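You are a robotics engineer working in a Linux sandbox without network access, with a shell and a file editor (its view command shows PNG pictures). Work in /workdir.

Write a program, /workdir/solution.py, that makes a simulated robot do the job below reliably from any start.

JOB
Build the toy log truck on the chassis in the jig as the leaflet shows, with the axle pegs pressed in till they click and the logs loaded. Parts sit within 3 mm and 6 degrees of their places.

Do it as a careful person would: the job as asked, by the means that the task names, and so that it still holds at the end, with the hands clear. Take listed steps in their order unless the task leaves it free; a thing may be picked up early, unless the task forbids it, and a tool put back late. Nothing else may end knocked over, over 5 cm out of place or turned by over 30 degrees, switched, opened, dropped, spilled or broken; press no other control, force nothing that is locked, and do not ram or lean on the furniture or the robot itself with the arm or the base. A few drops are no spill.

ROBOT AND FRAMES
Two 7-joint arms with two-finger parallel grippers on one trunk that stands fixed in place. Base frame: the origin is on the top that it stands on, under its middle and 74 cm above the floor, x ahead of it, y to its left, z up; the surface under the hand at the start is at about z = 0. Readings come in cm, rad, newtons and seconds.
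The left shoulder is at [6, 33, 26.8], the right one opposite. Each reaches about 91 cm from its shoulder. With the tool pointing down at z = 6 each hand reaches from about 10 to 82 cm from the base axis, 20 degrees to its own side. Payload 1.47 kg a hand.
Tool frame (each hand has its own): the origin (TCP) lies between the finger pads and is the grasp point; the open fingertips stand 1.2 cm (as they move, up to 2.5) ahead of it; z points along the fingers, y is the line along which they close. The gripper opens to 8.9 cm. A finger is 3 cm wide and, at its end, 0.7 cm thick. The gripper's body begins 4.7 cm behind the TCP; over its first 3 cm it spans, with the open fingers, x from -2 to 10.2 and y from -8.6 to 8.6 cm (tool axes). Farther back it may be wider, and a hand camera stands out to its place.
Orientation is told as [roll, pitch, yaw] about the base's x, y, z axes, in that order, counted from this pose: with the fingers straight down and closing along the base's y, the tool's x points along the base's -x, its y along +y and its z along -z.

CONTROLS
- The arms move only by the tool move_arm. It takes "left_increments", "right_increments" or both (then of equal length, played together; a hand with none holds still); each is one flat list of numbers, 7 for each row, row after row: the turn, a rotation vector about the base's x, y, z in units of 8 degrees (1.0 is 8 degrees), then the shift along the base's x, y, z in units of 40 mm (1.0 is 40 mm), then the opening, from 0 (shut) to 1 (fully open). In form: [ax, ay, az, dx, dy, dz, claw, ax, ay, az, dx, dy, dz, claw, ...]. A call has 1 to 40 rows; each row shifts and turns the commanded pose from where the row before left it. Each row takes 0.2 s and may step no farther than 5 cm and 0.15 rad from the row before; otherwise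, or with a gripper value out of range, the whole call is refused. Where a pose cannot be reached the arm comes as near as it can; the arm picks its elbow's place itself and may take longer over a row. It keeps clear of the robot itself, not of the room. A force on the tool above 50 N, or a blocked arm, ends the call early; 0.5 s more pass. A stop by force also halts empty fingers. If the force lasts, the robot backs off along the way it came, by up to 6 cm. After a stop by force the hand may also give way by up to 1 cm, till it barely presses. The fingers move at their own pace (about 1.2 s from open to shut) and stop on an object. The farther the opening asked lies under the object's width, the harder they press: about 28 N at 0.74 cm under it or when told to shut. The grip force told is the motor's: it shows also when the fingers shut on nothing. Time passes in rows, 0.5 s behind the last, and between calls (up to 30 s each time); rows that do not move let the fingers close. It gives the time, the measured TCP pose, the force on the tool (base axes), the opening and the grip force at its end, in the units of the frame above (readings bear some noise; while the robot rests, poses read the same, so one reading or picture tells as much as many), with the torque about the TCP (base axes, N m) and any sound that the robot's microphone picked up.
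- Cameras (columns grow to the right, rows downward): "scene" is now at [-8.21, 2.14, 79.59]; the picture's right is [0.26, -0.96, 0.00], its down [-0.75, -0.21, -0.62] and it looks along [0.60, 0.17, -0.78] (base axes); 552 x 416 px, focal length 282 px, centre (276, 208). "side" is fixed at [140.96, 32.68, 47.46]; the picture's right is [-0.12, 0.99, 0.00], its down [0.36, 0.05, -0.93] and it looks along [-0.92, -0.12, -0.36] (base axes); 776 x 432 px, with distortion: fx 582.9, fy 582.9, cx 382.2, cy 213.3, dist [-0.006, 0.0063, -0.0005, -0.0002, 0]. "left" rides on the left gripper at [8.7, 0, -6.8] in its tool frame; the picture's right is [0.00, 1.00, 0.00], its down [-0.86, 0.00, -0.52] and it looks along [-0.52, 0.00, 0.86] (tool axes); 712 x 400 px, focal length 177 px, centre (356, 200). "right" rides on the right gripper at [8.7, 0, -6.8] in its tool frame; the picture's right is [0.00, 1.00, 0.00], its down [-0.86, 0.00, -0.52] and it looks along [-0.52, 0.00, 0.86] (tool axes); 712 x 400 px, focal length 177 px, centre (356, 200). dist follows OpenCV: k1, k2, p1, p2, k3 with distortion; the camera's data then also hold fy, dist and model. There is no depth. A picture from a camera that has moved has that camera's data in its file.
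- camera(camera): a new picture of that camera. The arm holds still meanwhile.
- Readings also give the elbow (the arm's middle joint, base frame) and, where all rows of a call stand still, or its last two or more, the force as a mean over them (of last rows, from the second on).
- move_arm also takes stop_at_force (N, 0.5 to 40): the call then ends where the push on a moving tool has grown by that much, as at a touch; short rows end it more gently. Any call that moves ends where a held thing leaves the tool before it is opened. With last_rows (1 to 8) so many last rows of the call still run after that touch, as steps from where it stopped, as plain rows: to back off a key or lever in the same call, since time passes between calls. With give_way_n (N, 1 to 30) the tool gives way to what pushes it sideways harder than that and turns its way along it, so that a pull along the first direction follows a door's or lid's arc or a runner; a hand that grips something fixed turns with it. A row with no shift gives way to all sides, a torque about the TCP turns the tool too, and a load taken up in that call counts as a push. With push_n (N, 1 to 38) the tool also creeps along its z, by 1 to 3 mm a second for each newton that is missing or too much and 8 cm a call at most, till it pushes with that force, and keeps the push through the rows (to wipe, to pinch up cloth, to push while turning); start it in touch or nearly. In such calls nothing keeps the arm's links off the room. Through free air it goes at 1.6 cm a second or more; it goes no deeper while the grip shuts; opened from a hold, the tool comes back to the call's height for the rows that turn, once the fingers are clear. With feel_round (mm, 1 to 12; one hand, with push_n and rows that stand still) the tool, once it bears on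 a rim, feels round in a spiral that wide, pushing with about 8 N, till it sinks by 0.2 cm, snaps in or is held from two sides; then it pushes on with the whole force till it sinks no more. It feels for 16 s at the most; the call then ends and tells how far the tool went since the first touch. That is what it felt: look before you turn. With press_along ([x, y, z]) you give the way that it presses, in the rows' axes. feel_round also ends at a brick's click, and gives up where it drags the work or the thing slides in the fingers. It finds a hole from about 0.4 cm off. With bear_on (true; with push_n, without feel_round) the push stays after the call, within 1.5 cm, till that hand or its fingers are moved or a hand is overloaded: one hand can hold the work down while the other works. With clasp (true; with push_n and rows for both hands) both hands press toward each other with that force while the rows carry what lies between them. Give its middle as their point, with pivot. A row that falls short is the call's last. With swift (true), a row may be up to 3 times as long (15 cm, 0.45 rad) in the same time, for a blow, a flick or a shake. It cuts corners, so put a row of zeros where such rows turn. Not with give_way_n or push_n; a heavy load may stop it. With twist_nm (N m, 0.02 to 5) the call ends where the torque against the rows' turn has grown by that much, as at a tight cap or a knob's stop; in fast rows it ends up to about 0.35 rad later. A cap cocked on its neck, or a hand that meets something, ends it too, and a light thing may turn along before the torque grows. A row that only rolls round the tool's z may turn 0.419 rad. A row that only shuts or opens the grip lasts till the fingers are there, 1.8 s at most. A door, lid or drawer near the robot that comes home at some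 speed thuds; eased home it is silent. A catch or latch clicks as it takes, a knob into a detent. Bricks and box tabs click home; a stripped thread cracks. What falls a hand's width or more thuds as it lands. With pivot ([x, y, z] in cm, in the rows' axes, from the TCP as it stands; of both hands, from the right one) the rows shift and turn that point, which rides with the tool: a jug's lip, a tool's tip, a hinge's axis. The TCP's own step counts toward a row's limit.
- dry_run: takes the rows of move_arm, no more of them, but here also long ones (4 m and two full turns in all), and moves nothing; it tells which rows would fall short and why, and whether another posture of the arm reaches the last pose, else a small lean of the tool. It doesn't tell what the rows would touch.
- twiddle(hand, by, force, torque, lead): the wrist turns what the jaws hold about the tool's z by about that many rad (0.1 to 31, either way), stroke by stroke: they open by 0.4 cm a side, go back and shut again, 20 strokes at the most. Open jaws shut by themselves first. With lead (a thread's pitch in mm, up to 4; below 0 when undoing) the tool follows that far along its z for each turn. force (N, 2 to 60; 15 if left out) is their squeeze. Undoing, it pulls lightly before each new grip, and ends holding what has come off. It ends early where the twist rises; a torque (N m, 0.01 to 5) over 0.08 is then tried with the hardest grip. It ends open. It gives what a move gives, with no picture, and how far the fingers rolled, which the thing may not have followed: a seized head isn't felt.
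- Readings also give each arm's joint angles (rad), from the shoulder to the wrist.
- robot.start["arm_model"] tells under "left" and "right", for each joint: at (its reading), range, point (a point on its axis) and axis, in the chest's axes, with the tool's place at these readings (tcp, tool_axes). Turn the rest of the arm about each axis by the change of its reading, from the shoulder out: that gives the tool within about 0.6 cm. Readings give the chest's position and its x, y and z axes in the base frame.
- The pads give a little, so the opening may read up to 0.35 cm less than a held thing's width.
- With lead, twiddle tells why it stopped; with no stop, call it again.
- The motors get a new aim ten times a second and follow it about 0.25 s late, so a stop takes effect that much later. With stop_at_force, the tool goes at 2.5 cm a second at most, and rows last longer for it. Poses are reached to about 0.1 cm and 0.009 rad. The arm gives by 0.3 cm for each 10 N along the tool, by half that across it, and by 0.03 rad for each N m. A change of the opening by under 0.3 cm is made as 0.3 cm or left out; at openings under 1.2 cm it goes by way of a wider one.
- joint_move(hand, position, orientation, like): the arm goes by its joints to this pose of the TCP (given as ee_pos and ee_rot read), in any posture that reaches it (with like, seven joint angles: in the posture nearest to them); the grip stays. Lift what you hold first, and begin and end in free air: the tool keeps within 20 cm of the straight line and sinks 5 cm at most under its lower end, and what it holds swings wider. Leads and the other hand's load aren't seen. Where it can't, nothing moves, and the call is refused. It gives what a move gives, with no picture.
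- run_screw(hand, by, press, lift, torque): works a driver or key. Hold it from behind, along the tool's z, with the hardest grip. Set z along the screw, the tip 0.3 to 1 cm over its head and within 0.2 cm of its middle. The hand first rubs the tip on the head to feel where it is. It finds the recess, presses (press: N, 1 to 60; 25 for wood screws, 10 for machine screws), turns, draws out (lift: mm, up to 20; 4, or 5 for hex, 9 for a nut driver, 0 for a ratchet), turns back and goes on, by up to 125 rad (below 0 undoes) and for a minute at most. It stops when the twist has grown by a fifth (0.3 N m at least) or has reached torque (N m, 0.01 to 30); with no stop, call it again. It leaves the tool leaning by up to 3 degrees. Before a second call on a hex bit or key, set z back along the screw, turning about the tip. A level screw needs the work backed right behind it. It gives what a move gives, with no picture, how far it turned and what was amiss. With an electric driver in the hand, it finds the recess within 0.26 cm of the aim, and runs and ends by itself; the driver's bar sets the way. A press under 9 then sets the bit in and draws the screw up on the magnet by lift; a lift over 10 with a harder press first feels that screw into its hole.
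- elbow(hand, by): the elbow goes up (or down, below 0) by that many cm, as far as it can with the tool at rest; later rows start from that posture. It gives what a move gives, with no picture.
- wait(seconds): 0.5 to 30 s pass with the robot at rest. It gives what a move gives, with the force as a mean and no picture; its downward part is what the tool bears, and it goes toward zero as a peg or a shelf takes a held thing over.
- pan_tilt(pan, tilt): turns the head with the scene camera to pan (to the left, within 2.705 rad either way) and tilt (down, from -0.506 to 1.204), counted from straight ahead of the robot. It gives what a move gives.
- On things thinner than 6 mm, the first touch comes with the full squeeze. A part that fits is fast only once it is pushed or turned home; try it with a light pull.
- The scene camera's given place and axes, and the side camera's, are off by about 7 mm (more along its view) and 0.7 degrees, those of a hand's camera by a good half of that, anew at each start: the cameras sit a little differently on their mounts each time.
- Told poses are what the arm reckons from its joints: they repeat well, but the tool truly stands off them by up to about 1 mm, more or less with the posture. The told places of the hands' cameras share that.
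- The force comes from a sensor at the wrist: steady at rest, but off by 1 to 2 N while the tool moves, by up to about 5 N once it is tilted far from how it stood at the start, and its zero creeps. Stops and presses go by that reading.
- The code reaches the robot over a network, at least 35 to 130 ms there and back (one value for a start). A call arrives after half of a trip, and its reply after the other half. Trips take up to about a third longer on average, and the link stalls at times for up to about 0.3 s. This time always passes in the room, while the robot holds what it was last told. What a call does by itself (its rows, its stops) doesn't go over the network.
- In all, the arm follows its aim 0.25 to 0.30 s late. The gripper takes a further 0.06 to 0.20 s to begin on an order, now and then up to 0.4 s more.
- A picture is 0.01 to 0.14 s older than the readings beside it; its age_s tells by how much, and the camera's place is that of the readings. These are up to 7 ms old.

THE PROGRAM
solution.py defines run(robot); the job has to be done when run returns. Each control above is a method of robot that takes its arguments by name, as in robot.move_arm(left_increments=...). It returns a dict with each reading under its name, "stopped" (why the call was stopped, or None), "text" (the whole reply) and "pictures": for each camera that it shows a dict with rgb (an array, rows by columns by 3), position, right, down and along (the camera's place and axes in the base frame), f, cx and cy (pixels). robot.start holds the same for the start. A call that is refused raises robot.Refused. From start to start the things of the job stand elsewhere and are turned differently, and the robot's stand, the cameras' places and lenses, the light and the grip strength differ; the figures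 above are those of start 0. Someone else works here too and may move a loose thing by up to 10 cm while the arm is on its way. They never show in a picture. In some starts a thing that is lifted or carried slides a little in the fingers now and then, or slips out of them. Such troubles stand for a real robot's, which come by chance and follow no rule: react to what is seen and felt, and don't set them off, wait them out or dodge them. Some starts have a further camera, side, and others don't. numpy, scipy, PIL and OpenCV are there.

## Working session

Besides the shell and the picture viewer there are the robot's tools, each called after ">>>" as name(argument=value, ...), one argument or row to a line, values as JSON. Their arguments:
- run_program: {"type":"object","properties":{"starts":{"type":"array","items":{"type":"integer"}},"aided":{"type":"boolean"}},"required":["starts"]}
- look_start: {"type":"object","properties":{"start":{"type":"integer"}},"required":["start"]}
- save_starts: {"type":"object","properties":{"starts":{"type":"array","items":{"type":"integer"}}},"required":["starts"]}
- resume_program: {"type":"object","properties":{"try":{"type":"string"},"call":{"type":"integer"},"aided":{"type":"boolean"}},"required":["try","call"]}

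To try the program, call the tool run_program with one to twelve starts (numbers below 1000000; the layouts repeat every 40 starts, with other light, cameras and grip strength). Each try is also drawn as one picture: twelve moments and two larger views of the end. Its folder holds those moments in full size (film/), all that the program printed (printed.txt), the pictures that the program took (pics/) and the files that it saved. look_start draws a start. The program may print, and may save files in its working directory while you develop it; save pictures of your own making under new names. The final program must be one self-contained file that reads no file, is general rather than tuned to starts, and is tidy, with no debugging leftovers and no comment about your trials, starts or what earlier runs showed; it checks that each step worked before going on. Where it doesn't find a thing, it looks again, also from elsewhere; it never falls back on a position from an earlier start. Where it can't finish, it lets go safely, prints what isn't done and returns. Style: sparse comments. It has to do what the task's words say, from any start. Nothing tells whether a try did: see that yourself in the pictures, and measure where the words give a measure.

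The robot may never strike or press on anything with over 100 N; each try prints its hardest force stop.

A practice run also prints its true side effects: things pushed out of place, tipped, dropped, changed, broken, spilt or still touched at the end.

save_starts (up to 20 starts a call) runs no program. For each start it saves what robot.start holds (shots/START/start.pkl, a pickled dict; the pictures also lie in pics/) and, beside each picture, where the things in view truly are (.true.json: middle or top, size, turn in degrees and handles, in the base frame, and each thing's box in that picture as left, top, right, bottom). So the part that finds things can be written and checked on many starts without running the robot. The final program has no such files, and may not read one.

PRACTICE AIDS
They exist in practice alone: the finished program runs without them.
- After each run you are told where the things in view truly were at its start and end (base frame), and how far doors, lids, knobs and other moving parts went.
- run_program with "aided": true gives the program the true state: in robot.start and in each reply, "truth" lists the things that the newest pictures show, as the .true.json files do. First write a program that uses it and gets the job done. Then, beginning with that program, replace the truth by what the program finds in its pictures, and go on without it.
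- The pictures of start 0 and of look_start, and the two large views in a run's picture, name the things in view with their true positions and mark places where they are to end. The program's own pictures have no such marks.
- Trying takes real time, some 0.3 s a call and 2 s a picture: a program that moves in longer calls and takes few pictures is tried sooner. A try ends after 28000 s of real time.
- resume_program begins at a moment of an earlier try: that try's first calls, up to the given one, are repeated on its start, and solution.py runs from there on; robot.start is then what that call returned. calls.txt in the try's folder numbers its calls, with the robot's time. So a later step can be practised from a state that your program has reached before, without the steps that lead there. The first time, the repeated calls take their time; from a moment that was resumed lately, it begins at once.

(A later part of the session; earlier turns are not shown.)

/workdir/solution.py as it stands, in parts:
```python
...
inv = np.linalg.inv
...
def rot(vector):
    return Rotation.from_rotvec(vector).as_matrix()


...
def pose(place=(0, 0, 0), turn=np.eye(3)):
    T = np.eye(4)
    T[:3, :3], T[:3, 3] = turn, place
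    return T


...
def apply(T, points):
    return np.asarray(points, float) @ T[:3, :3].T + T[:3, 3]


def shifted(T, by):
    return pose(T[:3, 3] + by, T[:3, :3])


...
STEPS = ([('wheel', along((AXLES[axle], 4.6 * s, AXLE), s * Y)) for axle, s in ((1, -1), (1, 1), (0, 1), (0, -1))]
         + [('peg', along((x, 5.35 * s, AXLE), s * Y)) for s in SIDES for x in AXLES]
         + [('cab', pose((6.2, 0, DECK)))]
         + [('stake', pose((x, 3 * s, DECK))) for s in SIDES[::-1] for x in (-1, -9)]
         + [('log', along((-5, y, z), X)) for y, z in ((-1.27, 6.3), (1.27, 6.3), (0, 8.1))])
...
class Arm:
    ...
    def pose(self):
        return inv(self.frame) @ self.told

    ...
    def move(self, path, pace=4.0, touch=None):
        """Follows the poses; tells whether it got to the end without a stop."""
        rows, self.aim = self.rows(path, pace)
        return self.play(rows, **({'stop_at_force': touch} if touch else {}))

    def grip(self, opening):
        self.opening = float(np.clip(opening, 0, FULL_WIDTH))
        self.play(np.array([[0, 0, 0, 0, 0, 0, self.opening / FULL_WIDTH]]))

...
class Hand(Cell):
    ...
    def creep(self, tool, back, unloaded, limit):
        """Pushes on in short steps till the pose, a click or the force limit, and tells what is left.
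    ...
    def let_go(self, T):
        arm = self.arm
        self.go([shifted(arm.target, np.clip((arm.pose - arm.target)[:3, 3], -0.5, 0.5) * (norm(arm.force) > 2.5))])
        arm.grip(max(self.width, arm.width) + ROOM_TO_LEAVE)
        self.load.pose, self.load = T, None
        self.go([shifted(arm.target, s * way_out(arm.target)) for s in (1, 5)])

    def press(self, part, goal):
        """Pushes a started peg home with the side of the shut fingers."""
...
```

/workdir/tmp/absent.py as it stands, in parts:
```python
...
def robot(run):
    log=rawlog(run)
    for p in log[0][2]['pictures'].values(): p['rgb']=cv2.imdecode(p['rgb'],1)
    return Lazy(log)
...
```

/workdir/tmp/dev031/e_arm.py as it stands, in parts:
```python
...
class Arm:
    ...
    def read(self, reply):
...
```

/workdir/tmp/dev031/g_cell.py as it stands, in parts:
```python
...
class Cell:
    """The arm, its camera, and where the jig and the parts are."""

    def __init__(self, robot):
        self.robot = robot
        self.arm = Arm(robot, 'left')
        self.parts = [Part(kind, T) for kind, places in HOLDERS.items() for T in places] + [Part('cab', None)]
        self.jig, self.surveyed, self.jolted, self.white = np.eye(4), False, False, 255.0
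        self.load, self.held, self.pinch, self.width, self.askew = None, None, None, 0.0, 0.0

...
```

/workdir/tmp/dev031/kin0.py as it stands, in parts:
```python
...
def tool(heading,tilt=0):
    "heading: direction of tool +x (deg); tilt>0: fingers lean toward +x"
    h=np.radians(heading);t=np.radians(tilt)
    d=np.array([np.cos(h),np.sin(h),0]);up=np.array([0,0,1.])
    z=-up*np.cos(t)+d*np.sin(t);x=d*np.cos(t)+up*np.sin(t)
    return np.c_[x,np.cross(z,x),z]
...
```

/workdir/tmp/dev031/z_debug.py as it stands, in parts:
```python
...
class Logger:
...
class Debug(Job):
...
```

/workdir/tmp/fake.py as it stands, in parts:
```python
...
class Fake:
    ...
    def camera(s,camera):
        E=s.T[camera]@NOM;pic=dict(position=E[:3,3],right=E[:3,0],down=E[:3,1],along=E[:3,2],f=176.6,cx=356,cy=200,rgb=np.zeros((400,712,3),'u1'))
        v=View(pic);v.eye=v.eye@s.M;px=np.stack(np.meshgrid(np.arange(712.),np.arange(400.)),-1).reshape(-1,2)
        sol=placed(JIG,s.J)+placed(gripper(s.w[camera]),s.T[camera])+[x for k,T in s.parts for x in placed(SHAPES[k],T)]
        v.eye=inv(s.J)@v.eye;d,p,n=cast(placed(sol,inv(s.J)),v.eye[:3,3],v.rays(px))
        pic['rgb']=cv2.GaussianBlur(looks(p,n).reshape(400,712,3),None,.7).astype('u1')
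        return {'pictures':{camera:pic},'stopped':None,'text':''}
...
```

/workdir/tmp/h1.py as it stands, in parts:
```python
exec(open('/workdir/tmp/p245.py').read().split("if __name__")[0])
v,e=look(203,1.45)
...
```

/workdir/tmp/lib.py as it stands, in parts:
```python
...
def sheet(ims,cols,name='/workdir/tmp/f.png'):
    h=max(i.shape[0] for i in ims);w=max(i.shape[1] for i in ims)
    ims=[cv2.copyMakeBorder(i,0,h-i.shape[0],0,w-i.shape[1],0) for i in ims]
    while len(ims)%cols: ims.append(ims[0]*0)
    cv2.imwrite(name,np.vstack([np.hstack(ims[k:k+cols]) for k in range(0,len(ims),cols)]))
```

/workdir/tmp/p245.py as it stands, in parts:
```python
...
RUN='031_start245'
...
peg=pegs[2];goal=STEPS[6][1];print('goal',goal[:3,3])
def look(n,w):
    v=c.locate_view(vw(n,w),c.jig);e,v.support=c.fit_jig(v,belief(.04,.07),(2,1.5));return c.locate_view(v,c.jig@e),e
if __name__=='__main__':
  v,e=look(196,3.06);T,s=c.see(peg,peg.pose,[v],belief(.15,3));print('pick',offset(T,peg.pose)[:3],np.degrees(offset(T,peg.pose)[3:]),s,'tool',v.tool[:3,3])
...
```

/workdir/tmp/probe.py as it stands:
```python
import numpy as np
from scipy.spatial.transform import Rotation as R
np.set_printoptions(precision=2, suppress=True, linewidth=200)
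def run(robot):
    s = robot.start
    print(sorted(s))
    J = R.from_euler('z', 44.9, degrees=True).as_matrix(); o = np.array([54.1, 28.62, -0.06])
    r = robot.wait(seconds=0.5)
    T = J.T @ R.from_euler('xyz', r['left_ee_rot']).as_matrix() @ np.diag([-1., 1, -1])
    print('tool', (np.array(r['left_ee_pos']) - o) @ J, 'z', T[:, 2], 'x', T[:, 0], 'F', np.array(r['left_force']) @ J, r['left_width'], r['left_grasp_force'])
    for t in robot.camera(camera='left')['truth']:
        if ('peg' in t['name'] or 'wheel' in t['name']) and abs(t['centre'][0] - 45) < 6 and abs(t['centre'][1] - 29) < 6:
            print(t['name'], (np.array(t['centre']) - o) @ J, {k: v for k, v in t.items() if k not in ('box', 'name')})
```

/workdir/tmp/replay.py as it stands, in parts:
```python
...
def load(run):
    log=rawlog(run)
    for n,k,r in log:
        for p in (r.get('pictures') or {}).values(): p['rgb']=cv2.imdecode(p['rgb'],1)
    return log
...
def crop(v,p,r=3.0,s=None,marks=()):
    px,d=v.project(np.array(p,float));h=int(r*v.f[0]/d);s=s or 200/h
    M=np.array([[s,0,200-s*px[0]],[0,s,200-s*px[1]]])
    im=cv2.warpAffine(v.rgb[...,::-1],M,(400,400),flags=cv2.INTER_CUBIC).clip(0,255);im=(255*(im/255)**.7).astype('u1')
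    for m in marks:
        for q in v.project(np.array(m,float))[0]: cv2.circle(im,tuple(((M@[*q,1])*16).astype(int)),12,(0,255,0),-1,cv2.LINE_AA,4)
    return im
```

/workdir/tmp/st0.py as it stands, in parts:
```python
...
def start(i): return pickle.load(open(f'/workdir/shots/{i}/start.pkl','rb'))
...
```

```bash
cd /workdir && export OMP_NUM_THREADS=1 OPENBLAS_NUM_THREADS=1 && sleep 75; cat > tmp/h3.py <<'E'
import pickle,numpy as np,sys
np.set_printoptions(precision=2,suppress=True,linewidth=200)
R=sum([pickle.load(open(f'/tmp/H/res{i}.pkl','rb')) for i in (0,1)],[])
def decide(h,col):
    sc=h[1:,col]-0.03*h[1:,0]-0.002*abs(h[1:,1]);b=1+sc.argmax();return sc.max()-h[0,col],b,sc.max()
for kind in ('wheel','peg-','peg+','cab','stake','log'):
  for col in (2,3):
    S=[r for r in R if r['kind']==kind.strip('+-') and (kind[-1] not in '+-' or r['side']==int(kind[-1]+'1'))]
    neg=[];pos=[];err=[];caught=0
    for r in S:
        m,b,s=decide(r['h'],col);h=r['h'];moved=np.hypot(h[b,8],h[b,9])>.25 or abs(h[b,10])>3.5
        if r['d']==0 and not r['slid']: neg.append(m if moved and s>.55 else 0)
        elif r['d']:
            if abs(h[0,6])<.12: caught+=1
            else: pos.append(m if s>.55 else 0);err.append(h[b,5:8])
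    neg=np.sort(neg)[::-1];pos=np.sort(pos);err=np.array(err)
    print(kind,col,'neg',len(neg),neg[:7],'| pos',len(pos),'+',caught,pos[:10],'err',err.mean(0),err.std(0))
print()
for r in R:
    if r['slid']:
        h=r['h'];print(r['run'],r['call'],r['nth'],r['kind'],'firm',h[0,2:4],h[0,8:],*[(round(decide(h,c)[0],2),h[decide(h,c)[1],8:]) for c in (2,3)])
E
python3 tmp/h3.py | sed 's/np.float64//g; s/array//g'
```

```text
wheel 2 neg 130 [0.11 0.1  0.09 0.09 0.09 0.07 0.06] | pos 77 + 24 [0.   0.   0.   0.   0.01 0.01 0.02 0.02 0.02 0.04] err [ 0.04 -0.02 -0.22] [0.03 0.08 3.11]
wheel 3 neg 130 [0.25 0.22 0.2  0.18 0.17 0.16 0.16] | pos 77 + 24 [0.   0.   0.   0.   0.   0.   0.01 0.01 0.01 0.02] err [ 0.05 -0.03 -0.55] [0.03 0.11 3.75]
peg- 2 neg 54 [0. 0. 0. 0. 0. 0. 0.] | pos 50 + 0 [0.01 0.01 0.03 0.04 0.04 0.04 0.05 0.06 0.06 0.11] err [-0.02  0.08 -0.51] [0.01 0.07 0.82]
peg- 3 neg 54 [0.05 0.   0.   0.   0.   0.   0.  ] | pos 50 + 0 [0.02 0.03 0.06 0.08 0.09 0.1  0.11 0.13 0.16 0.23] err [-0.02  0.08 -0.85] [0.01 0.07 2.56]
peg+ 2 neg 54 [0.06 0.05 0.04 0.04 0.03 0.03 0.03] | pos 46 + 4 [-0.01 -0.01 -0.   -0.   -0.    0.    0.01  0.01  0.02  0.02] err [-0.05  0.1   3.71] [0.02 0.05 2.16]
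peg+ 3 neg 54 [0.08 0.05 0.04 0.04 0.04 0.03 0.03] | pos 46 + 4 [-0.09 -0.02 -0.01 -0.01 -0.01 -0.    0.    0.01  0.03  0.04] err [-0.05  0.1   3.63] [0.03 0.05 2.58]
cab 2 neg 28 [0 0 0 0 0 0 0] | pos 15 + 8 [0.17 0.18 0.35 0.37 0.42 0.43 0.45 0.46 0.47 0.48] err [ 0.01 -0.02  0.4 ] [0.04 0.05 0.59]
cab 3 neg 28 [0 0 0 0 0 0 0] | pos 15 + 8 [0.15 0.24 0.39 0.5  0.53 0.54 0.55 0.55 0.59 0.64] err [ 0.01 -0.02  0.4 ] [0.04 0.05 0.59]
stake 2 neg 97 [0.01 0.01 0.01 0.   0.   0.   0.  ] | pos 94 + 3 [-0.06 -0.04 -0.02 -0.01 -0.01  0.    0.    0.    0.01  0.01] err [-0.02  0.08 -0.3 ] [0.01 0.08 2.98]
stake 3 neg 97 [0.02 0.01 0.01 0.01 0.   0.   0.  ] | pos 94 + 3 [-0.08 -0.04 -0.02 -0.   -0.   -0.    0.    0.    0.    0.  ] err [-0.02  0.08 -0.4 ] [0.01 0.07 3.18]
log 2 neg 72 [0.04 0.01 0.   0.   0.   0.   0.  ] | pos 71 + 1 [-0.02 -0.01 -0.01 -0.   -0.   -0.   -0.    0.    0.    0.  ] err [-0.01  0.29  1.39] [0.02 0.3  4.57]
log 3 neg 72 [0.45 0.   0.   0.   0.   0.   0.  ] | pos 71 + 1 [-0.01 -0.    0.    0.    0.    0.    0.    0.    0.    0.  ] err [-0.01  0.32 -0.72] [0.02 0.26 4.84]

023_start208 264 1 cab firm [0.92 0.99] [-0.05 -0.55  1.12] ((0.0), ([-0.01, -0.59,  1.56])) ((-0.0), ([-0.01, -0.59,  1.56]))
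031_245 203 1 peg firm [0.64 0.12] [-0.   -0.   -0.16] ((0.25), ([-0.02, -0.4 ,  6.36])) ((0.69), ([-0.02, -0.4 ,  6.36]))
023_start201 116 2 wheel firm [0.49 0.43] [0.01 0.01 1.18] ((0.12), ([ 0.02, -0.4 , -8.61])) ((0.29), ([ 0.02, -0.4 , -8.61]))
024_start221 85 1 wheel firm [0.64 0.53] [0.02 0.04 0.17] ((0.12), ([  0.05,  -0.36, -10.04])) ((0.3), ([  0.05,  -0.36, -10.04]))
```

```bash
cd /workdir && export OMP_NUM_THREADS=1 OPENBLAS_NUM_THREADS=1 && cat > tmp/h4.py <<'E'
import pickle,numpy as np,sys
np.set_printoptions(precision=2,suppress=True,linewidth=200)
R=sum([pickle.load(open(f'/tmp/H/res{i}.pkl','rb')) for i in (0,1)],[])
def rule(margin,col=2,least=0,floor=.55):
    def f(h):
        sc=h[1:,col]-0.03*h[1:,0]-0.002*abs(h[1:,1]);sc[-h[1:,9]<least]=0;b=1+sc.argmax()
        return b if sc.max()>max(h[0,col]+margin,floor) else 0
    return f
rules={'now':rule(.25),'.12':rule(.12),'.05':rule(.05),'0 L.25':rule(0,2,.25),'-.03 L.25':rule(-.03,2,.25),'.03 L.25':rule(.03,2,.25),'t.1 L.25':rule(.1,3,.25),'t.35':rule(.35,3)}
for kind in ('wheel','peg-','peg+','cab','stake','log'):
    S=[r for r in R if r['kind']==kind.strip('+-') and (kind[-1] not in '+-' or r['side']==int(kind[-1]+'1')) and not (r['slid'] and r['kind']!='wheel')]
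    for name,f in rules.items():
        E=np.array([[r['d'],f(r['h'])>0,*r['h'][f(r['h']),6:8]] for r in S]);N,P=E[E[:,0]==0],E[E[:,0]>0]
        print(f'{kind:6}{name:10} neg: used {N[:,1].mean():.2f} z {N[:,2].mean():.2f}+-{N[:,2].std():.2f} p {N[:,3].mean():.1f}+-{N[:,3].std():.1f} | pos: z {P[:,2].mean():.2f}+-{P[:,2].std():.2f} >.25: {(abs(P[:,2])>.25).mean():.2f} p {P[:,3].mean():.1f}+-{P[:,3].std():.1f}')
E
python3 tmp/h4.py
```

```text
wheel now        neg: used 0.00 z 0.01+-0.02 p 0.1+-0.6 | pos: z 0.06+-0.14 >.25: 0.10 p -0.1+-3.1
wheel .12        neg: used 0.02 z 0.01+-0.05 p -0.0+-1.3 | pos: z 0.03+-0.13 >.25: 0.05 p -0.6+-2.7
wheel .05        neg: used 0.07 z -0.01+-0.08 p -0.5+-2.6 | pos: z 0.03+-0.13 >.25: 0.05 p -0.7+-2.6
wheel 0 L.25     neg: used 0.05 z -0.01+-0.09 p -0.3+-2.2 | pos: z 0.01+-0.12 >.25: 0.05 p -0.2+-2.5
wheel -.03 L.25  neg: used 0.06 z -0.01+-0.10 p -0.5+-2.5 | pos: z 0.00+-0.12 >.25: 0.05 p -0.1+-2.5
wheel .03 L.25   neg: used 0.04 z -0.00+-0.08 p -0.2+-2.0 | pos: z 0.03+-0.13 >.25: 0.05 p -0.6+-2.6
wheel t.1 L.25   neg: used 0.06 z -0.01+-0.10 p -0.4+-2.4 | pos: z 0.02+-0.14 >.25: 0.08 p -0.9+-3.4
wheel t.35       neg: used 0.00 z 0.01+-0.02 p 0.1+-0.6 | pos: z 0.06+-0.16 >.25: 0.14 p -0.2+-3.7
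peg-  now        neg: used 0.00 z 0.03+-0.04 p -0.6+-1.0 | pos: z 0.25+-0.21 >.25: 0.38 p 2.0+-3.4
peg-  .12        neg: used 0.00 z 0.03+-0.04 p -0.6+-1.0 | pos: z 0.11+-0.10 >.25: 0.10 p -0.1+-1.1
peg-  .05        neg: used 0.00 z 0.03+-0.04 p -0.6+-1.0 | pos: z 0.10+-0.10 >.25: 0.08 p -0.3+-1.1
peg-  0 L.25     neg: used 0.00 z 0.03+-0.04 p -0.6+-1.0 | pos: z 0.08+-0.08 >.25: 0.04 p -0.5+-0.9
peg-  -.03 L.25  neg: used 0.00 z 0.03+-0.04 p -0.6+-1.0 | pos: z 0.08+-0.08 >.25: 0.04 p -0.5+-0.9
peg-  .03 L.25   neg: used 0.00 z 0.03+-0.04 p -0.6+-1.0 | pos: z 0.09+-0.09 >.25: 0.06 p -0.4+-1.0
peg-  t.1 L.25   neg: used 0.00 z 0.03+-0.04 p -0.6+-1.0 | pos: z 0.10+-0.10 >.25: 0.08 p -0.7+-2.7
peg-  t.35       neg: used 0.00 z 0.03+-0.04 p -0.6+-1.0 | pos: z 0.12+-0.12 >.25: 0.10 p -0.4+-2.8
peg+  now        neg: used 0.00 z 0.06+-0.04 p 0.9+-0.7 | pos: z 0.24+-0.23 >.25: 0.28 p 1.3+-4.2
peg+  .12        neg: used 0.00 z 0.06+-0.04 p 0.9+-0.7 | pos: z 0.11+-0.05 >.25: 0.02 p 3.0+-2.8
peg+  .05        neg: used 0.00 z 0.06+-0.04 p 0.9+-0.7 | pos: z 0.11+-0.05 >.25: 0.02 p 3.0+-2.8
peg+  0 L.25     neg: used 0.00 z 0.06+-0.04 p 0.9+-0.7 | pos: z 0.11+-0.05 >.25: 0.00 p 3.3+-2.5
peg+  -.03 L.25  neg: used 0.00 z 0.06+-0.04 p 0.9+-0.7 | pos: z 0.10+-0.05 >.25: 0.00 p 3.8+-2.4
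peg+  .03 L.25   neg: used 0.00 z 0.06+-0.04 p 0.9+-0.7 | pos: z 0.11+-0.05 >.25: 0.02 p 3.0+-2.8
peg+  t.1 L.25   neg: used 0.00 z 0.06+-0.04 p 0.9+-0.7 | pos: z 0.11+-0.05 >.25: 0.02 p 2.7+-3.2
peg+  t.35       neg: used 0.00 z 0.06+-0.04 p 0.9+-0.7 | pos: z 0.15+-0.15 >.25: 0.08 p 2.3+-3.4
cab   now        neg: used 0.00 z -0.02+-0.04 p 0.3+-0.5 | pos: z 0.05+-0.17 >.25: 0.09 p -0.1+-1.6
cab   .12        neg: used 0.00 z -0.02+-0.04 p 0.3+-0.5 | pos: z -0.01+-0.06 >.25: 0.00 p 0.3+-0.6
cab   .05        neg: used 0.00 z -0.02+-0.04 p 0.3+-0.5 | pos: z -0.01+-0.06 >.25: 0.00 p 0.3+-0.6
cab   0 L.25     neg: used 0.00 z -0.02+-0.04 p 0.3+-0.5 | pos: z -0.01+-0.06 >.25: 0.00 p 0.3+-0.6
cab   -.03 L.25  neg: used 0.00 z -0.02+-0.04 p 0.3+-0.5 | pos: z -0.02+-0.05 >.25: 0.00 p 0.4+-0.6
cab   .03 L.25   neg: used 0.00 z -0.02+-0.04 p 0.3+-0.5 | pos: z -0.01+-0.06 >.25: 0.00 p 0.3+-0.6
cab   t.1 L.25   neg: used 0.00 z -0.02+-0.04 p 0.3+-0.5 | pos: z -0.01+-0.06 >.25: 0.00 p 0.3+-0.6
cab   t.35       neg: used 0.00 z -0.02+-0.04 p 0.3+-0.5 | pos: z 0.04+-0.17 >.25: 0.09 p -0.1+-1.6
stake now        neg: used 0.00 z 0.02+-0.03 p 0.1+-0.6 | pos: z 0.14+-0.14 >.25: 0.15 p -0.1+-2.0
stake .12        neg: used 0.04 z 0.02+-0.04 p 0.2+-0.7 | pos: z 0.11+-0.12 >.25: 0.08 p -0.1+-1.4
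stake .05        neg: used 0.05 z 0.02+-0.04 p 0.2+-0.7 | pos: z 0.11+-0.11 >.25: 0.06 p -0.1+-1.3
stake 0 L.25     neg: used 0.01 z 0.02+-0.07 p -0.2+-3.2 | pos: z 0.09+-0.11 >.25: 0.06 p 0.0+-1.5
stake -.03 L.25  neg: used 0.02 z 0.01+-0.09 p -0.5+-4.4 | pos: z 0.09+-0.11 >.25: 0.06 p 0.0+-1.5
stake .03 L.25   neg: used 0.01 z 0.02+-0.07 p -0.2+-3.2 | pos: z 0.10+-0.11 >.25: 0.06 p -0.0+-1.6
stake t.1 L.25   neg: used 0.00 z 0.02+-0.03 p 0.1+-0.6 | pos: z 0.12+-0.12 >.25: 0.10 p -0.4+-2.0
stake t.35       neg: used 0.00 z 0.02+-0.03 p 0.1+-0.6 | pos: z 0.12+-0.13 >.25: 0.11 p -0.5+-2.3
log   now        neg: used 0.00 z 0.04+-0.05 p -0.2+-0.9 | pos: z 0.39+-0.20 >.25: 0.75 p 0.8+-3.6
log   .12        neg: used 0.00 z 0.04+-0.05 p -0.2+-0.9 | pos: z 0.35+-0.22 >.25: 0.67 p 0.9+-3.5
log   .05        neg: used 0.00 z 0.04+-0.05 p -0.2+-0.9 | pos: z 0.35+-0.21 >.25: 0.65 p 0.9+-3.5
log   0 L.25     neg: used 0.00 z 0.04+-0.05 p -0.2+-0.9 | pos: z 0.35+-0.23 >.25: 0.67 p 0.2+-3.6
log   -.03 L.25  neg: used 0.00 z 0.04+-0.05 p -0.2+-0.9 | pos: z 0.34+-0.23 >.25: 0.65 p 0.1+-3.6
log   .03 L.25   neg: used 0.00 z 0.04+-0.05 p -0.2+-0.9 | pos: z 0.35+-0.22 >.25: 0.68 p 0.3+-3.6
log   t.1 L.25   neg: used 0.00 z 0.04+-0.05 p -0.2+-0.9 | pos: z 0.37+-0.23 >.25: 0.69 p 0.2+-3.8
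log   t.35       neg: used 0.00 z 0.04+-0.05 p -0.2+-0.9 | pos: z 0.38+-0.22 >.25: 0.71 p 0.8+-3.6
```

```bash
cd /workdir && export OMP_NUM_THREADS=1 OPENBLAS_NUM_THREADS=1 && sed -n 300,420p runs/031_start245/calls.txt | sed 's/ s move_arm//; s/ s camera/C/' | tr '\n' ';'; cat > tmp/p245b.py <<'E'
exec(open('/workdir/tmp/p245.py').read().split("if __name__")[0])
ims=[];peg.pose=None
ns=[int(f[-12:-9]) for f in sorted(glob.glob(f'/workdir/runs/{RUN}/pics/*_left.png'))]
calls=[int(l.split()[0]) for l in open(f'/workdir/runs/{RUN}/calls.txt') if 'camera' in l]
M=dict(zip(ns[1:],calls))
for n in [n for n in ns if 270<=n<=400 and n not in(272,279,314,317,321,326,328,332)][:20]:
    v,e=look(n,8.87);im=crop(v,goal[:3,3]+1.5*Y,5);im=cv2.resize(im,(300,300));cv2.putText(im,f'{n}/{M[n]}',(5,20),0,.7,(0,255,255),2);ims.append(im)
    print(n,M[n],v.tool[:3,3],v.tool[:3,2])
sheet(ims,5)
E
python3 tmp/p245b.py
```

```text
300 410.3;301 411.3;302 411.4C;303 413.1;304 414.1;305 414.1C;306 417.1;307 417.1C;308 424.4;309 425.4;310 425.4C;311 427.1;312 428.0;313 428.1C;314 431.1;315 431.1C;316 434.9;317 436.6;318 436.7C;319 438.7;320 438.7C;321 441.8;322 441.9C;323 448.5;324 449.5;325 449.6C;326 451.9;327 452.0C;328 455.0;329 455.0C;330 464.0;331 465.0;332 465.1C;333 467.5;334 468.9;335 474.7;336 475.7;337 477.5;338 478.3;339 479.4;340 480.6;341 484.2;342 485.6;343 485.6C;344 488.1;345 489.4;346 489.5C;347 493.7;348 495.1;349 495.1C;350 500.2;351 500.2C;352 505.1;353 506.4;354 506.5C;355 510.5;356 511.5;357 511.5C;358 515.6;359 515.6C;360 519.4;361 519.5C;362 523.8;363 525.0;364 525.0C;365 526.6;366 527.6;367 527.7C;368 530.5;369 532.2;370 533.3 s joint_move;371 534.5;372 534.6C;373 536.4;374 537.4;375 539.4 s joint_move;376 540.5;377 540.6C;378 542.2;379 543.2;380 543.2C;381 546.0;382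 546.1C;383 553.4;384 554.6;385 554.7C;386 557.0;387 558.0;388 558.1C;389 560.5;390 561.7;391 561.7C;392 565.7;393 565.8C;394 567.6;395 568.5;396 568.6C;397 570.8;398 570.8C;399 584.8;400 584.9C;401 587.0;402 589.0;403 589.0C;404 591.9;405 593.6;406 593.7C;407 597.7;408 598.9;409 598.9C;410 601.1;411 602.5;412 602.6C;413 606.0;414 607.0;415 607.0C;416 613.6;417 615.0;418 615.0C;419 617.3;420 618.6;248.19211
[54.1  28.62  0.07] [ 9.04  0.07 -7.1 ]
goal [-6.2   5.35  3.9 ]
270 237 [-2.99 20.22 12.86] [-0.  0. -1.]
276 242 [-7.96  9.01 12.92] [-0. -0. -1.]
281 247 [-9.98  2.71 12.96] [-0.  0. -1.]
284 250 [-6.14  9.06  9.1 ] [-0.   -0.16 -0.99]
290 255 [-6.16 11.07  5.25] [-0.   -0.01 -1.  ]
335 297 [-2.84 18.62 12.86] [ 0. -0. -1.]
337 299 [-10.35   0.94  12.9 ] [ 0.    0.01 -1.  ]
340 302 [-8.06  7.1  12.94] [ 0.  0. -1.]
343 305 [-2.87 18.57 12.87] [ 0. -0. -1.]
345 307 [-10.23   0.98  12.94] [-0. -0. -1.]
349 310 [-8.01  9.67 12.96] [ 0. -0. -1.]
352 313 [-3.4  21.4  12.86] [ 0. -0. -1.]
354 315 [-9.98  3.51 12.98] [ 0.  0. -1.]
357 318 [-7.96  8.79 12.9 ] [-0. -0. -1.]
359 320 [-3.16 20.43 12.88] [ 0. -0. -1.]
361 322 [-10.05   2.55  12.94] [ 0.  0. -1.]
365 325 [-8.51 11.71 12.94] [ 0. -0. -1.]
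367 327 [-4.09 23.25 12.89] [-0.  0. -1.]
369 329 [-9.13 -0.55 12.97] [ 0.  0. -1.]
372 332 [-5.84 11.4   8.99] [-0.01 -0.04 -1.  ]
```

View /workdir/tmp/f.png

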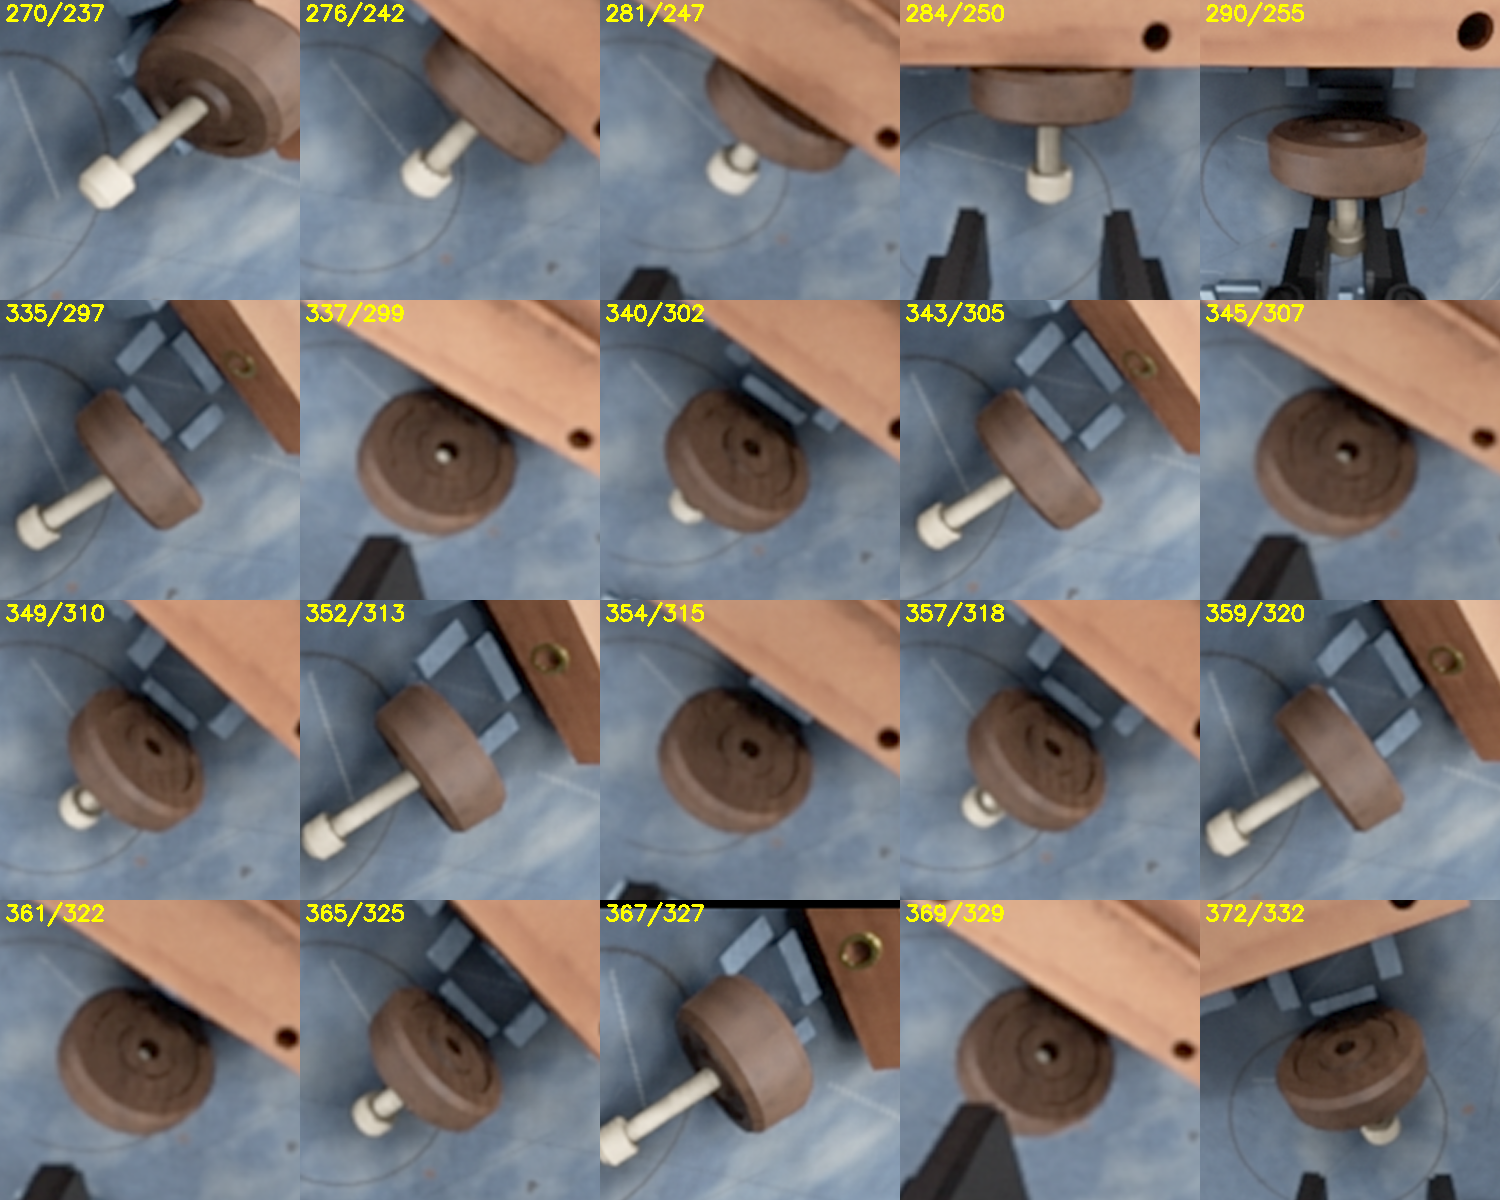

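```bash
cd /workdir; for d in runs/030_* runs/026_*; do echo == $d; grep -E "AIMERR|insert peg|pressed|SLID|SETBACK" $d/notes.txt | sed 's/  */ /g; s/^\[[0-9]* [0-9]*s\] //; s/ w [0-9.]*$//; s/insert peg/ins/; s/pressed peg.*\] \([01]\).00 F.*/P\1/' | awk '/AIMERR/{printf "\n%s ",$0;next}{printf "| %s ",$0}' | sed 's/\[[-0-9. ]*\] \([-0-9.]*\) F/L\1 F/g' | cut -c1-330; echo; done
```

```text
== runs/030_start187

AIMERR (0, 0.15) | ins [-0.02 -0.09 0.28] L0.06 F [-1.2 -8.3 -1.4] | P1 
AIMERR (-0.2, 0) | ins [-0.22 -0.45 0.19] L0.43 F [ 0.9 -8.3 -0.9] | P0 | SETBACK the peg did not click 0.00 | P1 
AIMERR (0, 0.18) | ins [-0.03 0.13 0.21] L0.11 F [1.3 8.2 0.4] | P1 
AIMERR (0.2, 0) | SLID <-0.12 0.18 -0.21 t90 y-181> peg [-0.02 0.02 0.04] [-3.7 -0. -0.2] 1.03 jig [-0.06 0. -0.03] 0.67 | ins [0.01 2.01 0.04] L1.99 F [-0.7 8.3 0.9] | ins [0.04 0.07 0.19] L0.06 F [0.3 8.5 0.6] | P1 

== runs/030_start192

AIMERR (0.12, 0.22) | ins [ 0.08 -0.09 0.43] L0.08 F [-1. -8.3 -1.3] | P1 
AIMERR (0, -0.25) | ins [-0.09 -1.9 -0.03] L1.89 F [-0.4 -9. 0.9] | ins [ 0.04 -0.02 0.01] L0.01 F [ 0.9 -6.7 -0.4] | P1 
AIMERR (-0.1, 0.17) | ins [-0.09 0.05 0.15] L0.05 F [1.3 6. 0.6] | P1 
AIMERR (0, -0.2) | ins [ 0.04 1.85 -0.25] L1.83 F [0.1 9.4 0.6] | ins [ 0.06 -0.01 0.05] L-0.01 F [ 1.7 5.1 -0.5] | P1 

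== runs/030_start203

AIMERR (0, 0.2) | ins [-0.02 -0.05 0.38] L0.03 F [ -1.8 -10.1 -0.5] | P1 
AIMERR (0.15, 0.1) | ins [ 0.15 -0.05 0.25] L0.03 F [-3.8 -9.3 -0.6] | P1 
AIMERR (0, 0.25) | ins [-0.03 0.12 0.35] L0.10 F [-0.1 6.7 -0.2] | P1 
AIMERR (-0.15, 0.1) | ins [-0.14 1.87 0.16] L1.87 F [-0.6 8.8 0.5] | ins [-0.16 1.92 0.29] L1.90 F [-0.4 8.6 -0.5] | SLID <-0.07 0.08 0.01 t92 y-174> peg [0.01 0.03 0.14] [-4.4 -0. -0.1] 1.08 jig [ 0.02 0.05 -0.02] 0.74 | ins [0.02 0.04 0.03] L0.03 F [0.5 6.2 0. ] | P1 

== runs/030_start209
| SLID <-0.07 -0.07 0.41 t90 y0> wheel [ 0.08 0.04 -0.38] [ 9.2 -0. 2.5] 0.76 jig [0.03 0.01 0.01] 0.86 | SETBACK the wheel does not sit in its place 0.00 
AIMERR (0.12, 0.22) | ins [ 0.12 -1.83 0.43] L1.82 F [ 1.1 -8.4 0.2] | ins [ 0.14 -1.86 0.57] L1.85 F [-0.9 -8.5 1.1] | ins [ 0.01 -0.06 0.32] L0.05 F [-1.6 -5.7 -0.3] | P1 
AIMERR (0, -0.25) | ins [ 0.01 -0.01 -0.13] L-0.00 F [ 1.8 -6.5 -0.3] | P1 
AIMERR (-0.1, 0.17) | ins [-0.09 0.15 0.26] L0.14 F [2.8 8.6 1.2] | P1 
AIMERR (0, -0.2) | ins [ 0.04 0.05 -0.1 ] L0.04 F [0.5 7.3 1.3] | P1 

== runs/030_start220

AIMERR (0, 0.2) | ins [-0.01 -0.11 0.42] L0.10 F [-1.1 -8.8 -1.2] | P1 
AIMERR (0.15, 0.1) | ins [ 0.12 -0.05 0.24] L0.03 F [-1.1 -8.5 -1.2] | P1 
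AIMERR (0, 0.25) | ins [-0.03 0.05 0.31] L0.05 F [-1.3 5.9 0.4] | P1 
AIMERR (-0.15, 0.1) | ins [-0.11 -0.02 0.19] L-0.03 F [1.2 9. 0.5] | P1 

== runs/030_start229

AIMERR (0.12, 0.22) | ins [ 0.08 -0.45 0.43] L0.44 F [ 0.1 -7.8 -1.1] | P1 
AIMERR (0, -0.25) | ins [-0.05 -1.86 -0.03] L1.86 F [ 0.8 -8. 0.1] | ins [-0.02 -0.03 -0.03] L0.03 F [ 1.4 -5.7 -0.1] | P1 
AIMERR (-0.1, 0.17) | ins [-0.11 0.04 0.15] L0.04 F [ 1.6 3.3 -1.4] | P1 
AIMERR (0, -0.2) | ins [ 0. 1.82 -0.15] L1.80 F [-1. 9.3 0.7] | ins [ 0.08 -0.01 0.01] L-0.02 F [-0.1 6.1 0.4] | P1 

== runs/026_start229
| SETBACK the wheel slipped out of the fingers 0.00 | SETBACK the wheel is not where it was 0.00 | SETBACK the wheel does not sit in its place 0.00 | ins [-0.01 -0.04 0.02] L0.03 F [ 0.6 -6.9 -0.3] | P1 | ins [-0.03 -0.05 0.05] L0.04 F [ 2.3 -5.9 -0.8] | P1 | ins [-0.02 0.02 -0.02] L-0.00 F [-0.5 7.3 0.1] | P1 | ins [ 0.02 0.04 
```

```bash
cd /workdir && cp tmp/probe.py solution.py; sed -n 195,219p runs/031_start245/calls.txt | tr '\n' ';'
```

```text
195 255.1 s camera;196 256.1 s move_arm;197 257.7 s move_arm;198 258.5 s move_arm;199 259.3 s move_arm;200 260.1 s move_arm;201 260.9 s move_arm;202 261.6 s move_arm;203 262.6 s move_arm;204 263.4 s move_arm;205 264.2 s move_arm;206 265.4 s move_arm;207 266.3 s move_arm;208 267.5 s move_arm;209 270.6 s move_arm;210 272.0 s move_arm;211 272.8 s move_arm;212 273.5 s move_arm;213 274.3 s move_arm;214 275.5 s move_arm;215 276.5 s move_arm;216 277.9 s move_arm;217 279.1 s move_arm;218 279.9 s move_arm;219 283.6 s move_arm;
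```

>>> resume_program(
  try="031_start245",
  call=204,
  aided=true,
)

```text
start 245: the program ran to its end; ended at 265 s after 2 calls; force stops 0; side effects: truck peg is still touched; picture: runs/034_start245/film.png
truly, at the start (base frame, cm): log truck cab middle [84.6, 20.5, 4.1], turned -77.0 degrees; walnut truck wheel middle [66.8, 15.9, 3.9], turned 45.0 degrees; walnut truck wheel middle [41.3, 41.3, 3.9], turned 45.0 degrees; walnut truck wheel middle [61.1, 10.2, 3.9], turned 45.0 degrees; walnut truck wheel middle [35.7, 35.7, 3.9], turned 45.0 degrees; red stake middle [72.1, 10.6, 4.3], turned 135.0 degrees; red stake middle [68.2, 6.7, 4.3], turned 135.0 degrees; red stake middle [76.0, 6.7, 4.3], turned 135.0 degrees; red stake middle [72.1, 2.8, 4.3], turned 135.0 degrees; oak toy log middle [31.2, 41.7, 2.5], turned 135.0 degrees; oak toy log middle [27.3, 45.6, 2.5], turned 135.0 degrees; oak toy log middle [39.3, 54.0, 2.5], turned 135.0 degrees; headed axle peg middle [74.9, 24.1, 3.2], turned -136.0 degrees; headed axle peg middle [49.6, 49.4, 3.2], turned -135.0 degrees; headed axle peg middle [71.3, 20.6, 3.2], turned -136.0 degrees; headed axle peg middle [46.1, 45.9, 3.2], turned -135.0 degrees
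truly, at the end (base frame, cm): log truck cab middle [84.6, 20.5, 4.1], turned -76.0 degrees; walnut truck wheel middle [62.0, 30.1, 3.9], turned -127.0 degrees; walnut truck wheel middle [55.5, 36.5, 3.9], turned -135.0 degrees; walnut truck wheel middle [53.0, 21.0, 3.9], turned 46.0 degrees; walnut truck wheel middle [46.5, 27.4, 3.9], turned 49.0 degrees; red stake middle [72.1, 10.6, 4.3], turned 135.0 degrees; red stake middle [68.2, 6.7, 4.3], turned 135.0 degrees; red stake middle [76.0, 6.7, 4.3], turned 135.0 degrees; red stake middle [72.1, 2.8, 4.3], turned 135.0 degrees; oak toy log middle [31.2, 41.7, 2.5], turned 135.0 degrees; oak toy log middle [27.3, 45.6, 2.5], turned 135.0 degrees; oak toy log middle [39.3, 54.0, 2.5], turned 135.0 degrees; headed axle peg middle [61.7, 30.5, 3.9], turned -134.0 degrees; headed axle peg middle [49.6, 49.4, 3.2], turned -134.0 degrees; headed axle peg middle [52.7, 21.3, 3.9], turned -133.0 degrees; headed axle peg middle [45.3, 28.7, 3.8], turned -119.0 degrees
['arm_model', 'chest axes', 'chest position', 'head pan, tilt', "left joints allow a turn about the tool's z of", 'left_ee_pos', 'left_ee_rot', 'left_elbow', 'left_force', 'left_grasp_force', 'left_joint angles', 'left_width', 'left_wrist_torque', 'pictures', 'right_ee_pos', 'right_ee_rot', 'right_elbow', 'right_force', 'right_grasp_force', 'right_joint angles', 'right_width', 'right_wrist_torque', 'stopped', 't', 'text', 'truth']
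tool [-6.2   8.48  5.39] z [-0.    0.01 -1.  ] x [-0.   -1.   -0.01] F [-0.58  7.64  0.3 ] 1.45 23.6
walnut truck wheel [-6.24  4.5   3.96] {'centre': [46.5, 27.4, 3.9], 'size': [5.0, 5.0, 1.4], 'yaw': 49.0, 'tilt': 88, 'foot_top_z': [0.6, 7.2]}
headed axle peg [-6.18  6.27  3.86] {'centre': [45.3, 28.7, 3.8], 'size': [1.5, 1.5, 4.5], 'yaw': -119.0, 'tilt': 95, 'foot_top_z': [2.7, 4.9]}
```

```bash
cd /workdir && cat > tmp/exp_tail.py <<'E'
def setup(robot):
    r=Logger(robot);r.start=dict(robot.start)
    if not r.start.get('pictures') or 'right' not in r.start['pictures']:
        r.start['pictures']={n:robot.camera(camera=n)['pictures'][n] for n in ('scene','left','right')}
    job=Debug(r);job.jig=job.arm.frame=pose((54.1,28.62,-.06),rot(np.radians((-.04,.06,44.9))));job.arm.read(r.start)
    for p,(k,T) in zip([p for p in job.parts if p.kind=='wheel'],STEPS): p.pose=T
    return r,job
def tell(job,tag):
    a=job.arm;s=f'{tag} tool {a.pose[:3,3]} F {a.force.round(1)}'
    for t in job.robot.camera(camera='left')['truth']:
        c=apply(inv(job.jig),t['centre']) if 'centre' in t else None
        if c is not None and abs(c[0]+6.2)<3 and 3<c[1]<12 and ('peg' in t['name'] or 'wheel' in t['name']): s+=f" | {t['name'][-5:]} {c} t{t['tilt']}"
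    print(s)
def run(robot):
    r,job=setup(robot);arm=job.arm;goal=STEPS[6][1]
    peg=[p for p in job.parts if p.kind=='peg'][2];job.load=peg;job.width=1.46;arm.opening=.56
    job.held=inv(arm.pose)@shifted(goal,2.07*Y)
    tell(job,'start')
    if MODE==1:
        arm.move([shifted(arm.pose,0.05*Y)]);tell(job,'eased')
        arm.grip(2.26);job.load=None;tell(job,'open')
        job.go([shifted(arm.target,s*Z) for s in (1,5)]);tell(job,'up')
        go=job.go
        def go2(*a,**k):
            x=go(*a,**k);tell(job,'  go');return x
        job.go=go2
        try: job.press(peg,goal)
        except Setback as e: print(e)
    else:
        tool=shifted(arm.pose,-.77*Y)
        for rise in (.15,.3):
            left=(arm.pose-tool)[1,3]
            job.go([shifted(tool,(left+.15)*Y+rise*Z)],.5);tell(job,'raised')
            left=job.creep(shifted(tool,rise*Z),Y,np.zeros(3),7);tell(job,f'left {left:.2f}')
            if left<.3: break
        job.let_go(arm.pose@job.held);tell(job,'let go')
        try: job.press(peg,goal)
        except Setback as e: print(e)
        tell(job,'end')
E
sed '/^def run/,$d' dev/z_debug.py > tmp/dbg_head.py; (cat dev/[a-h]_*.py tmp/dbg_head.py; echo MODE=1; cat tmp/exp_tail.py) > solution.py
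```

```text
(no output)
```

>>> resume_program(
  try="031_start245",
  call=204,
  aided=true,
)

```text
start 245: the program ran to its end; ended at 285 s after 42 calls; force stops 2, the hardest at 50 N; side effects: truck peg is still touched; picture: runs/035_start245/film.png
truly, at the start (base frame, cm): log truck cab middle [84.6, 20.5, 4.1], turned -77.0 degrees; walnut truck wheel middle [66.8, 15.9, 3.9], turned 45.0 degrees; walnut truck wheel middle [41.3, 41.3, 3.9], turned 45.0 degrees; walnut truck wheel middle [61.1, 10.2, 3.9], turned 45.0 degrees; walnut truck wheel middle [35.7, 35.7, 3.9], turned 45.0 degrees; red stake middle [72.1, 10.6, 4.3], turned 135.0 degrees; red stake middle [68.2, 6.7, 4.3], turned 135.0 degrees; red stake middle [76.0, 6.7, 4.3], turned 135.0 degrees; red stake middle [72.1, 2.8, 4.3], turned 135.0 degrees; oak toy log middle [31.2, 41.7, 2.5], turned 135.0 degrees; oak toy log middle [27.3, 45.6, 2.5], turned 135.0 degrees; oak toy log middle [39.3, 54.0, 2.5], turned 135.0 degrees; headed axle peg middle [74.9, 24.1, 3.2], turned -136.0 degrees; headed axle peg middle [49.6, 49.4, 3.2], turned -135.0 degrees; headed axle peg middle [71.3, 20.6, 3.2], turned -136.0 degrees; headed axle peg middle [46.1, 45.9, 3.2], turned -135.0 degrees
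truly, at the end (base frame, cm): log truck cab middle [84.6, 20.5, 4.0], turned -76.0 degrees; walnut truck wheel middle [62.0, 30.1, 3.9], turned -137.0 degrees; walnut truck wheel middle [55.5, 36.5, 3.9], turned -135.0 degrees; walnut truck wheel middle [53.0, 21.0, 3.9], turned 48.0 degrees; walnut truck wheel middle [46.0, 27.9, 4.0], turned -12.0 degrees; red stake middle [72.1, 10.6, 4.3], turned 135.0 degrees; red stake middle [68.2, 6.7, 4.3], turned 135.0 degrees; red stake middle [76.0, 6.7, 4.3], turned 135.0 degrees; red stake middle [72.1, 2.8, 4.3], turned 135.0 degrees; oak toy log middle [31.2, 41.7, 2.5], turned 135.0 degrees; oak toy log middle [27.3, 45.6, 2.5], turned 135.0 degrees; oak toy log middle [39.3, 54.0, 2.5], turned 135.0 degrees; headed axle peg middle [61.7, 30.4, 3.9], turned -130.0 degrees; headed axle peg middle [49.6, 49.4, 3.2], turned -134.0 degrees; headed axle peg middle [52.7, 21.3, 4.0], turned -128.0 degrees; headed axle peg middle [45.5, 28.4, 3.3], turned -67.0 degrees
start tool [-6.21  8.49  5.38] F [-0.7  7.8  0.6] | wheel [-6.25  4.5   3.95] t88 | e peg [-6.18  6.27  3.85] t95
eased tool [-6.19  8.48  5.37] F [-1.1  6.4  0. ] | wheel [-6.25  4.5   3.95] t89 | e peg [-6.18  6.27  3.85] t95
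open tool [-6.19  8.49  5.38] F [ 0.2  0.4 -0.1] | wheel [-6.18  4.57  3.95] t90 | e peg [-6.25  6.62  3.65] t99
up tool [-6.14  8.27 10.5 ] F [-0.1  0.1 -0.5] | wheel [-6.18  4.57  3.95] t90 | e peg [-6.25  6.62  3.65] t99
  go tool [-6.13 10.6   5.12] F [0.1 6.7 2.6] | wheel [-6.25  5.21  4.05] t106
  go tool [-6.15 10.61  5.07] F [0.2 0.1 0. ] | wheel [-6.25  6.06  3.85] t129 | e peg [-6.18  6.97  3.15] t125
  go tool [-6.08 10.35  5.14] F [0.3 0.3 0.9] | wheel [-6.18  6.13  3.85] t131 | e peg [-6.18  6.97  3.25] t127
  go tool [-6.16 10.13  5.14] F [0.8 2.3 2.6] | wheel [-6.25  5.91  3.95] t126 | e peg [-6.25  6.76  3.25] t127
  go tool [-6.19  9.9   5.1 ] F [0.8 3.5 4.9] | wheel [-6.18  5.7   3.95] t127 | e peg [-6.18  6.55  3.25] t127
  go tool [-6.17  9.7   5.12] F [0.4 5.7 8. ] | wheel [-6.25  5.49  3.95] t127 | e peg [-6.25  6.34  3.25] t127
  go tool [-6.19  9.51  5.1 ] F [0.6 6.3 8.1] | wheel [-6.25  5.35  3.95] t126 | e peg [-6.25  6.2   3.25] t128
  go tool [-6.19  9.43  5.07] F [ 0.6  9.8 10.4] | wheel [-6.25  5.21  3.95] t125 | e peg [-6.25  6.2   3.25] t129
  go tool [-6.19  9.42  5.09] F [-0.2 14.3 14.2] | wheel [-6.25  5.21  4.05] t125 | e peg [-6.25  6.06  3.25] t130
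  go tool [-6.19  9.41  5.09] F [ 0.5 16.1 14.9] | wheel [-6.25  5.21  4.05] t125 | e peg [-6.25  6.06  3.25] t130
  go tool [-6.18  9.37  5.09] F [-0.5 21.6 19.1] | wheel [-6.25  5.21  4.05] t125 | e peg [-6.25  6.06  3.25] t130
  go tool [-6.19  9.35  5.08] F [ 0.1 23.6 19.6] | wheel [-6.25  5.21  4.05] t125 | e peg [-6.25  6.06  3.25] t130
  go tool [-6.2   9.33  5.07] F [-1.1 26.5 20.8] | wheel [-6.25  5.21  4.05] t126 | e peg [-6.25  6.06  3.25] t130
  go tool [-6.2   9.29  5.07] F [-0.5 28.1 21.2] | wheel [-6.25  5.21  4.05] t126 | e peg [-6.25  6.06  3.25] t131
  go tool [-6.17  9.2   5.06] F [-0.5 31.8 22.7] | wheel [-6.32  5.14  4.05] t127 | e peg [-6.25  5.91  3.35] t132
the hand was stopped on its way
```

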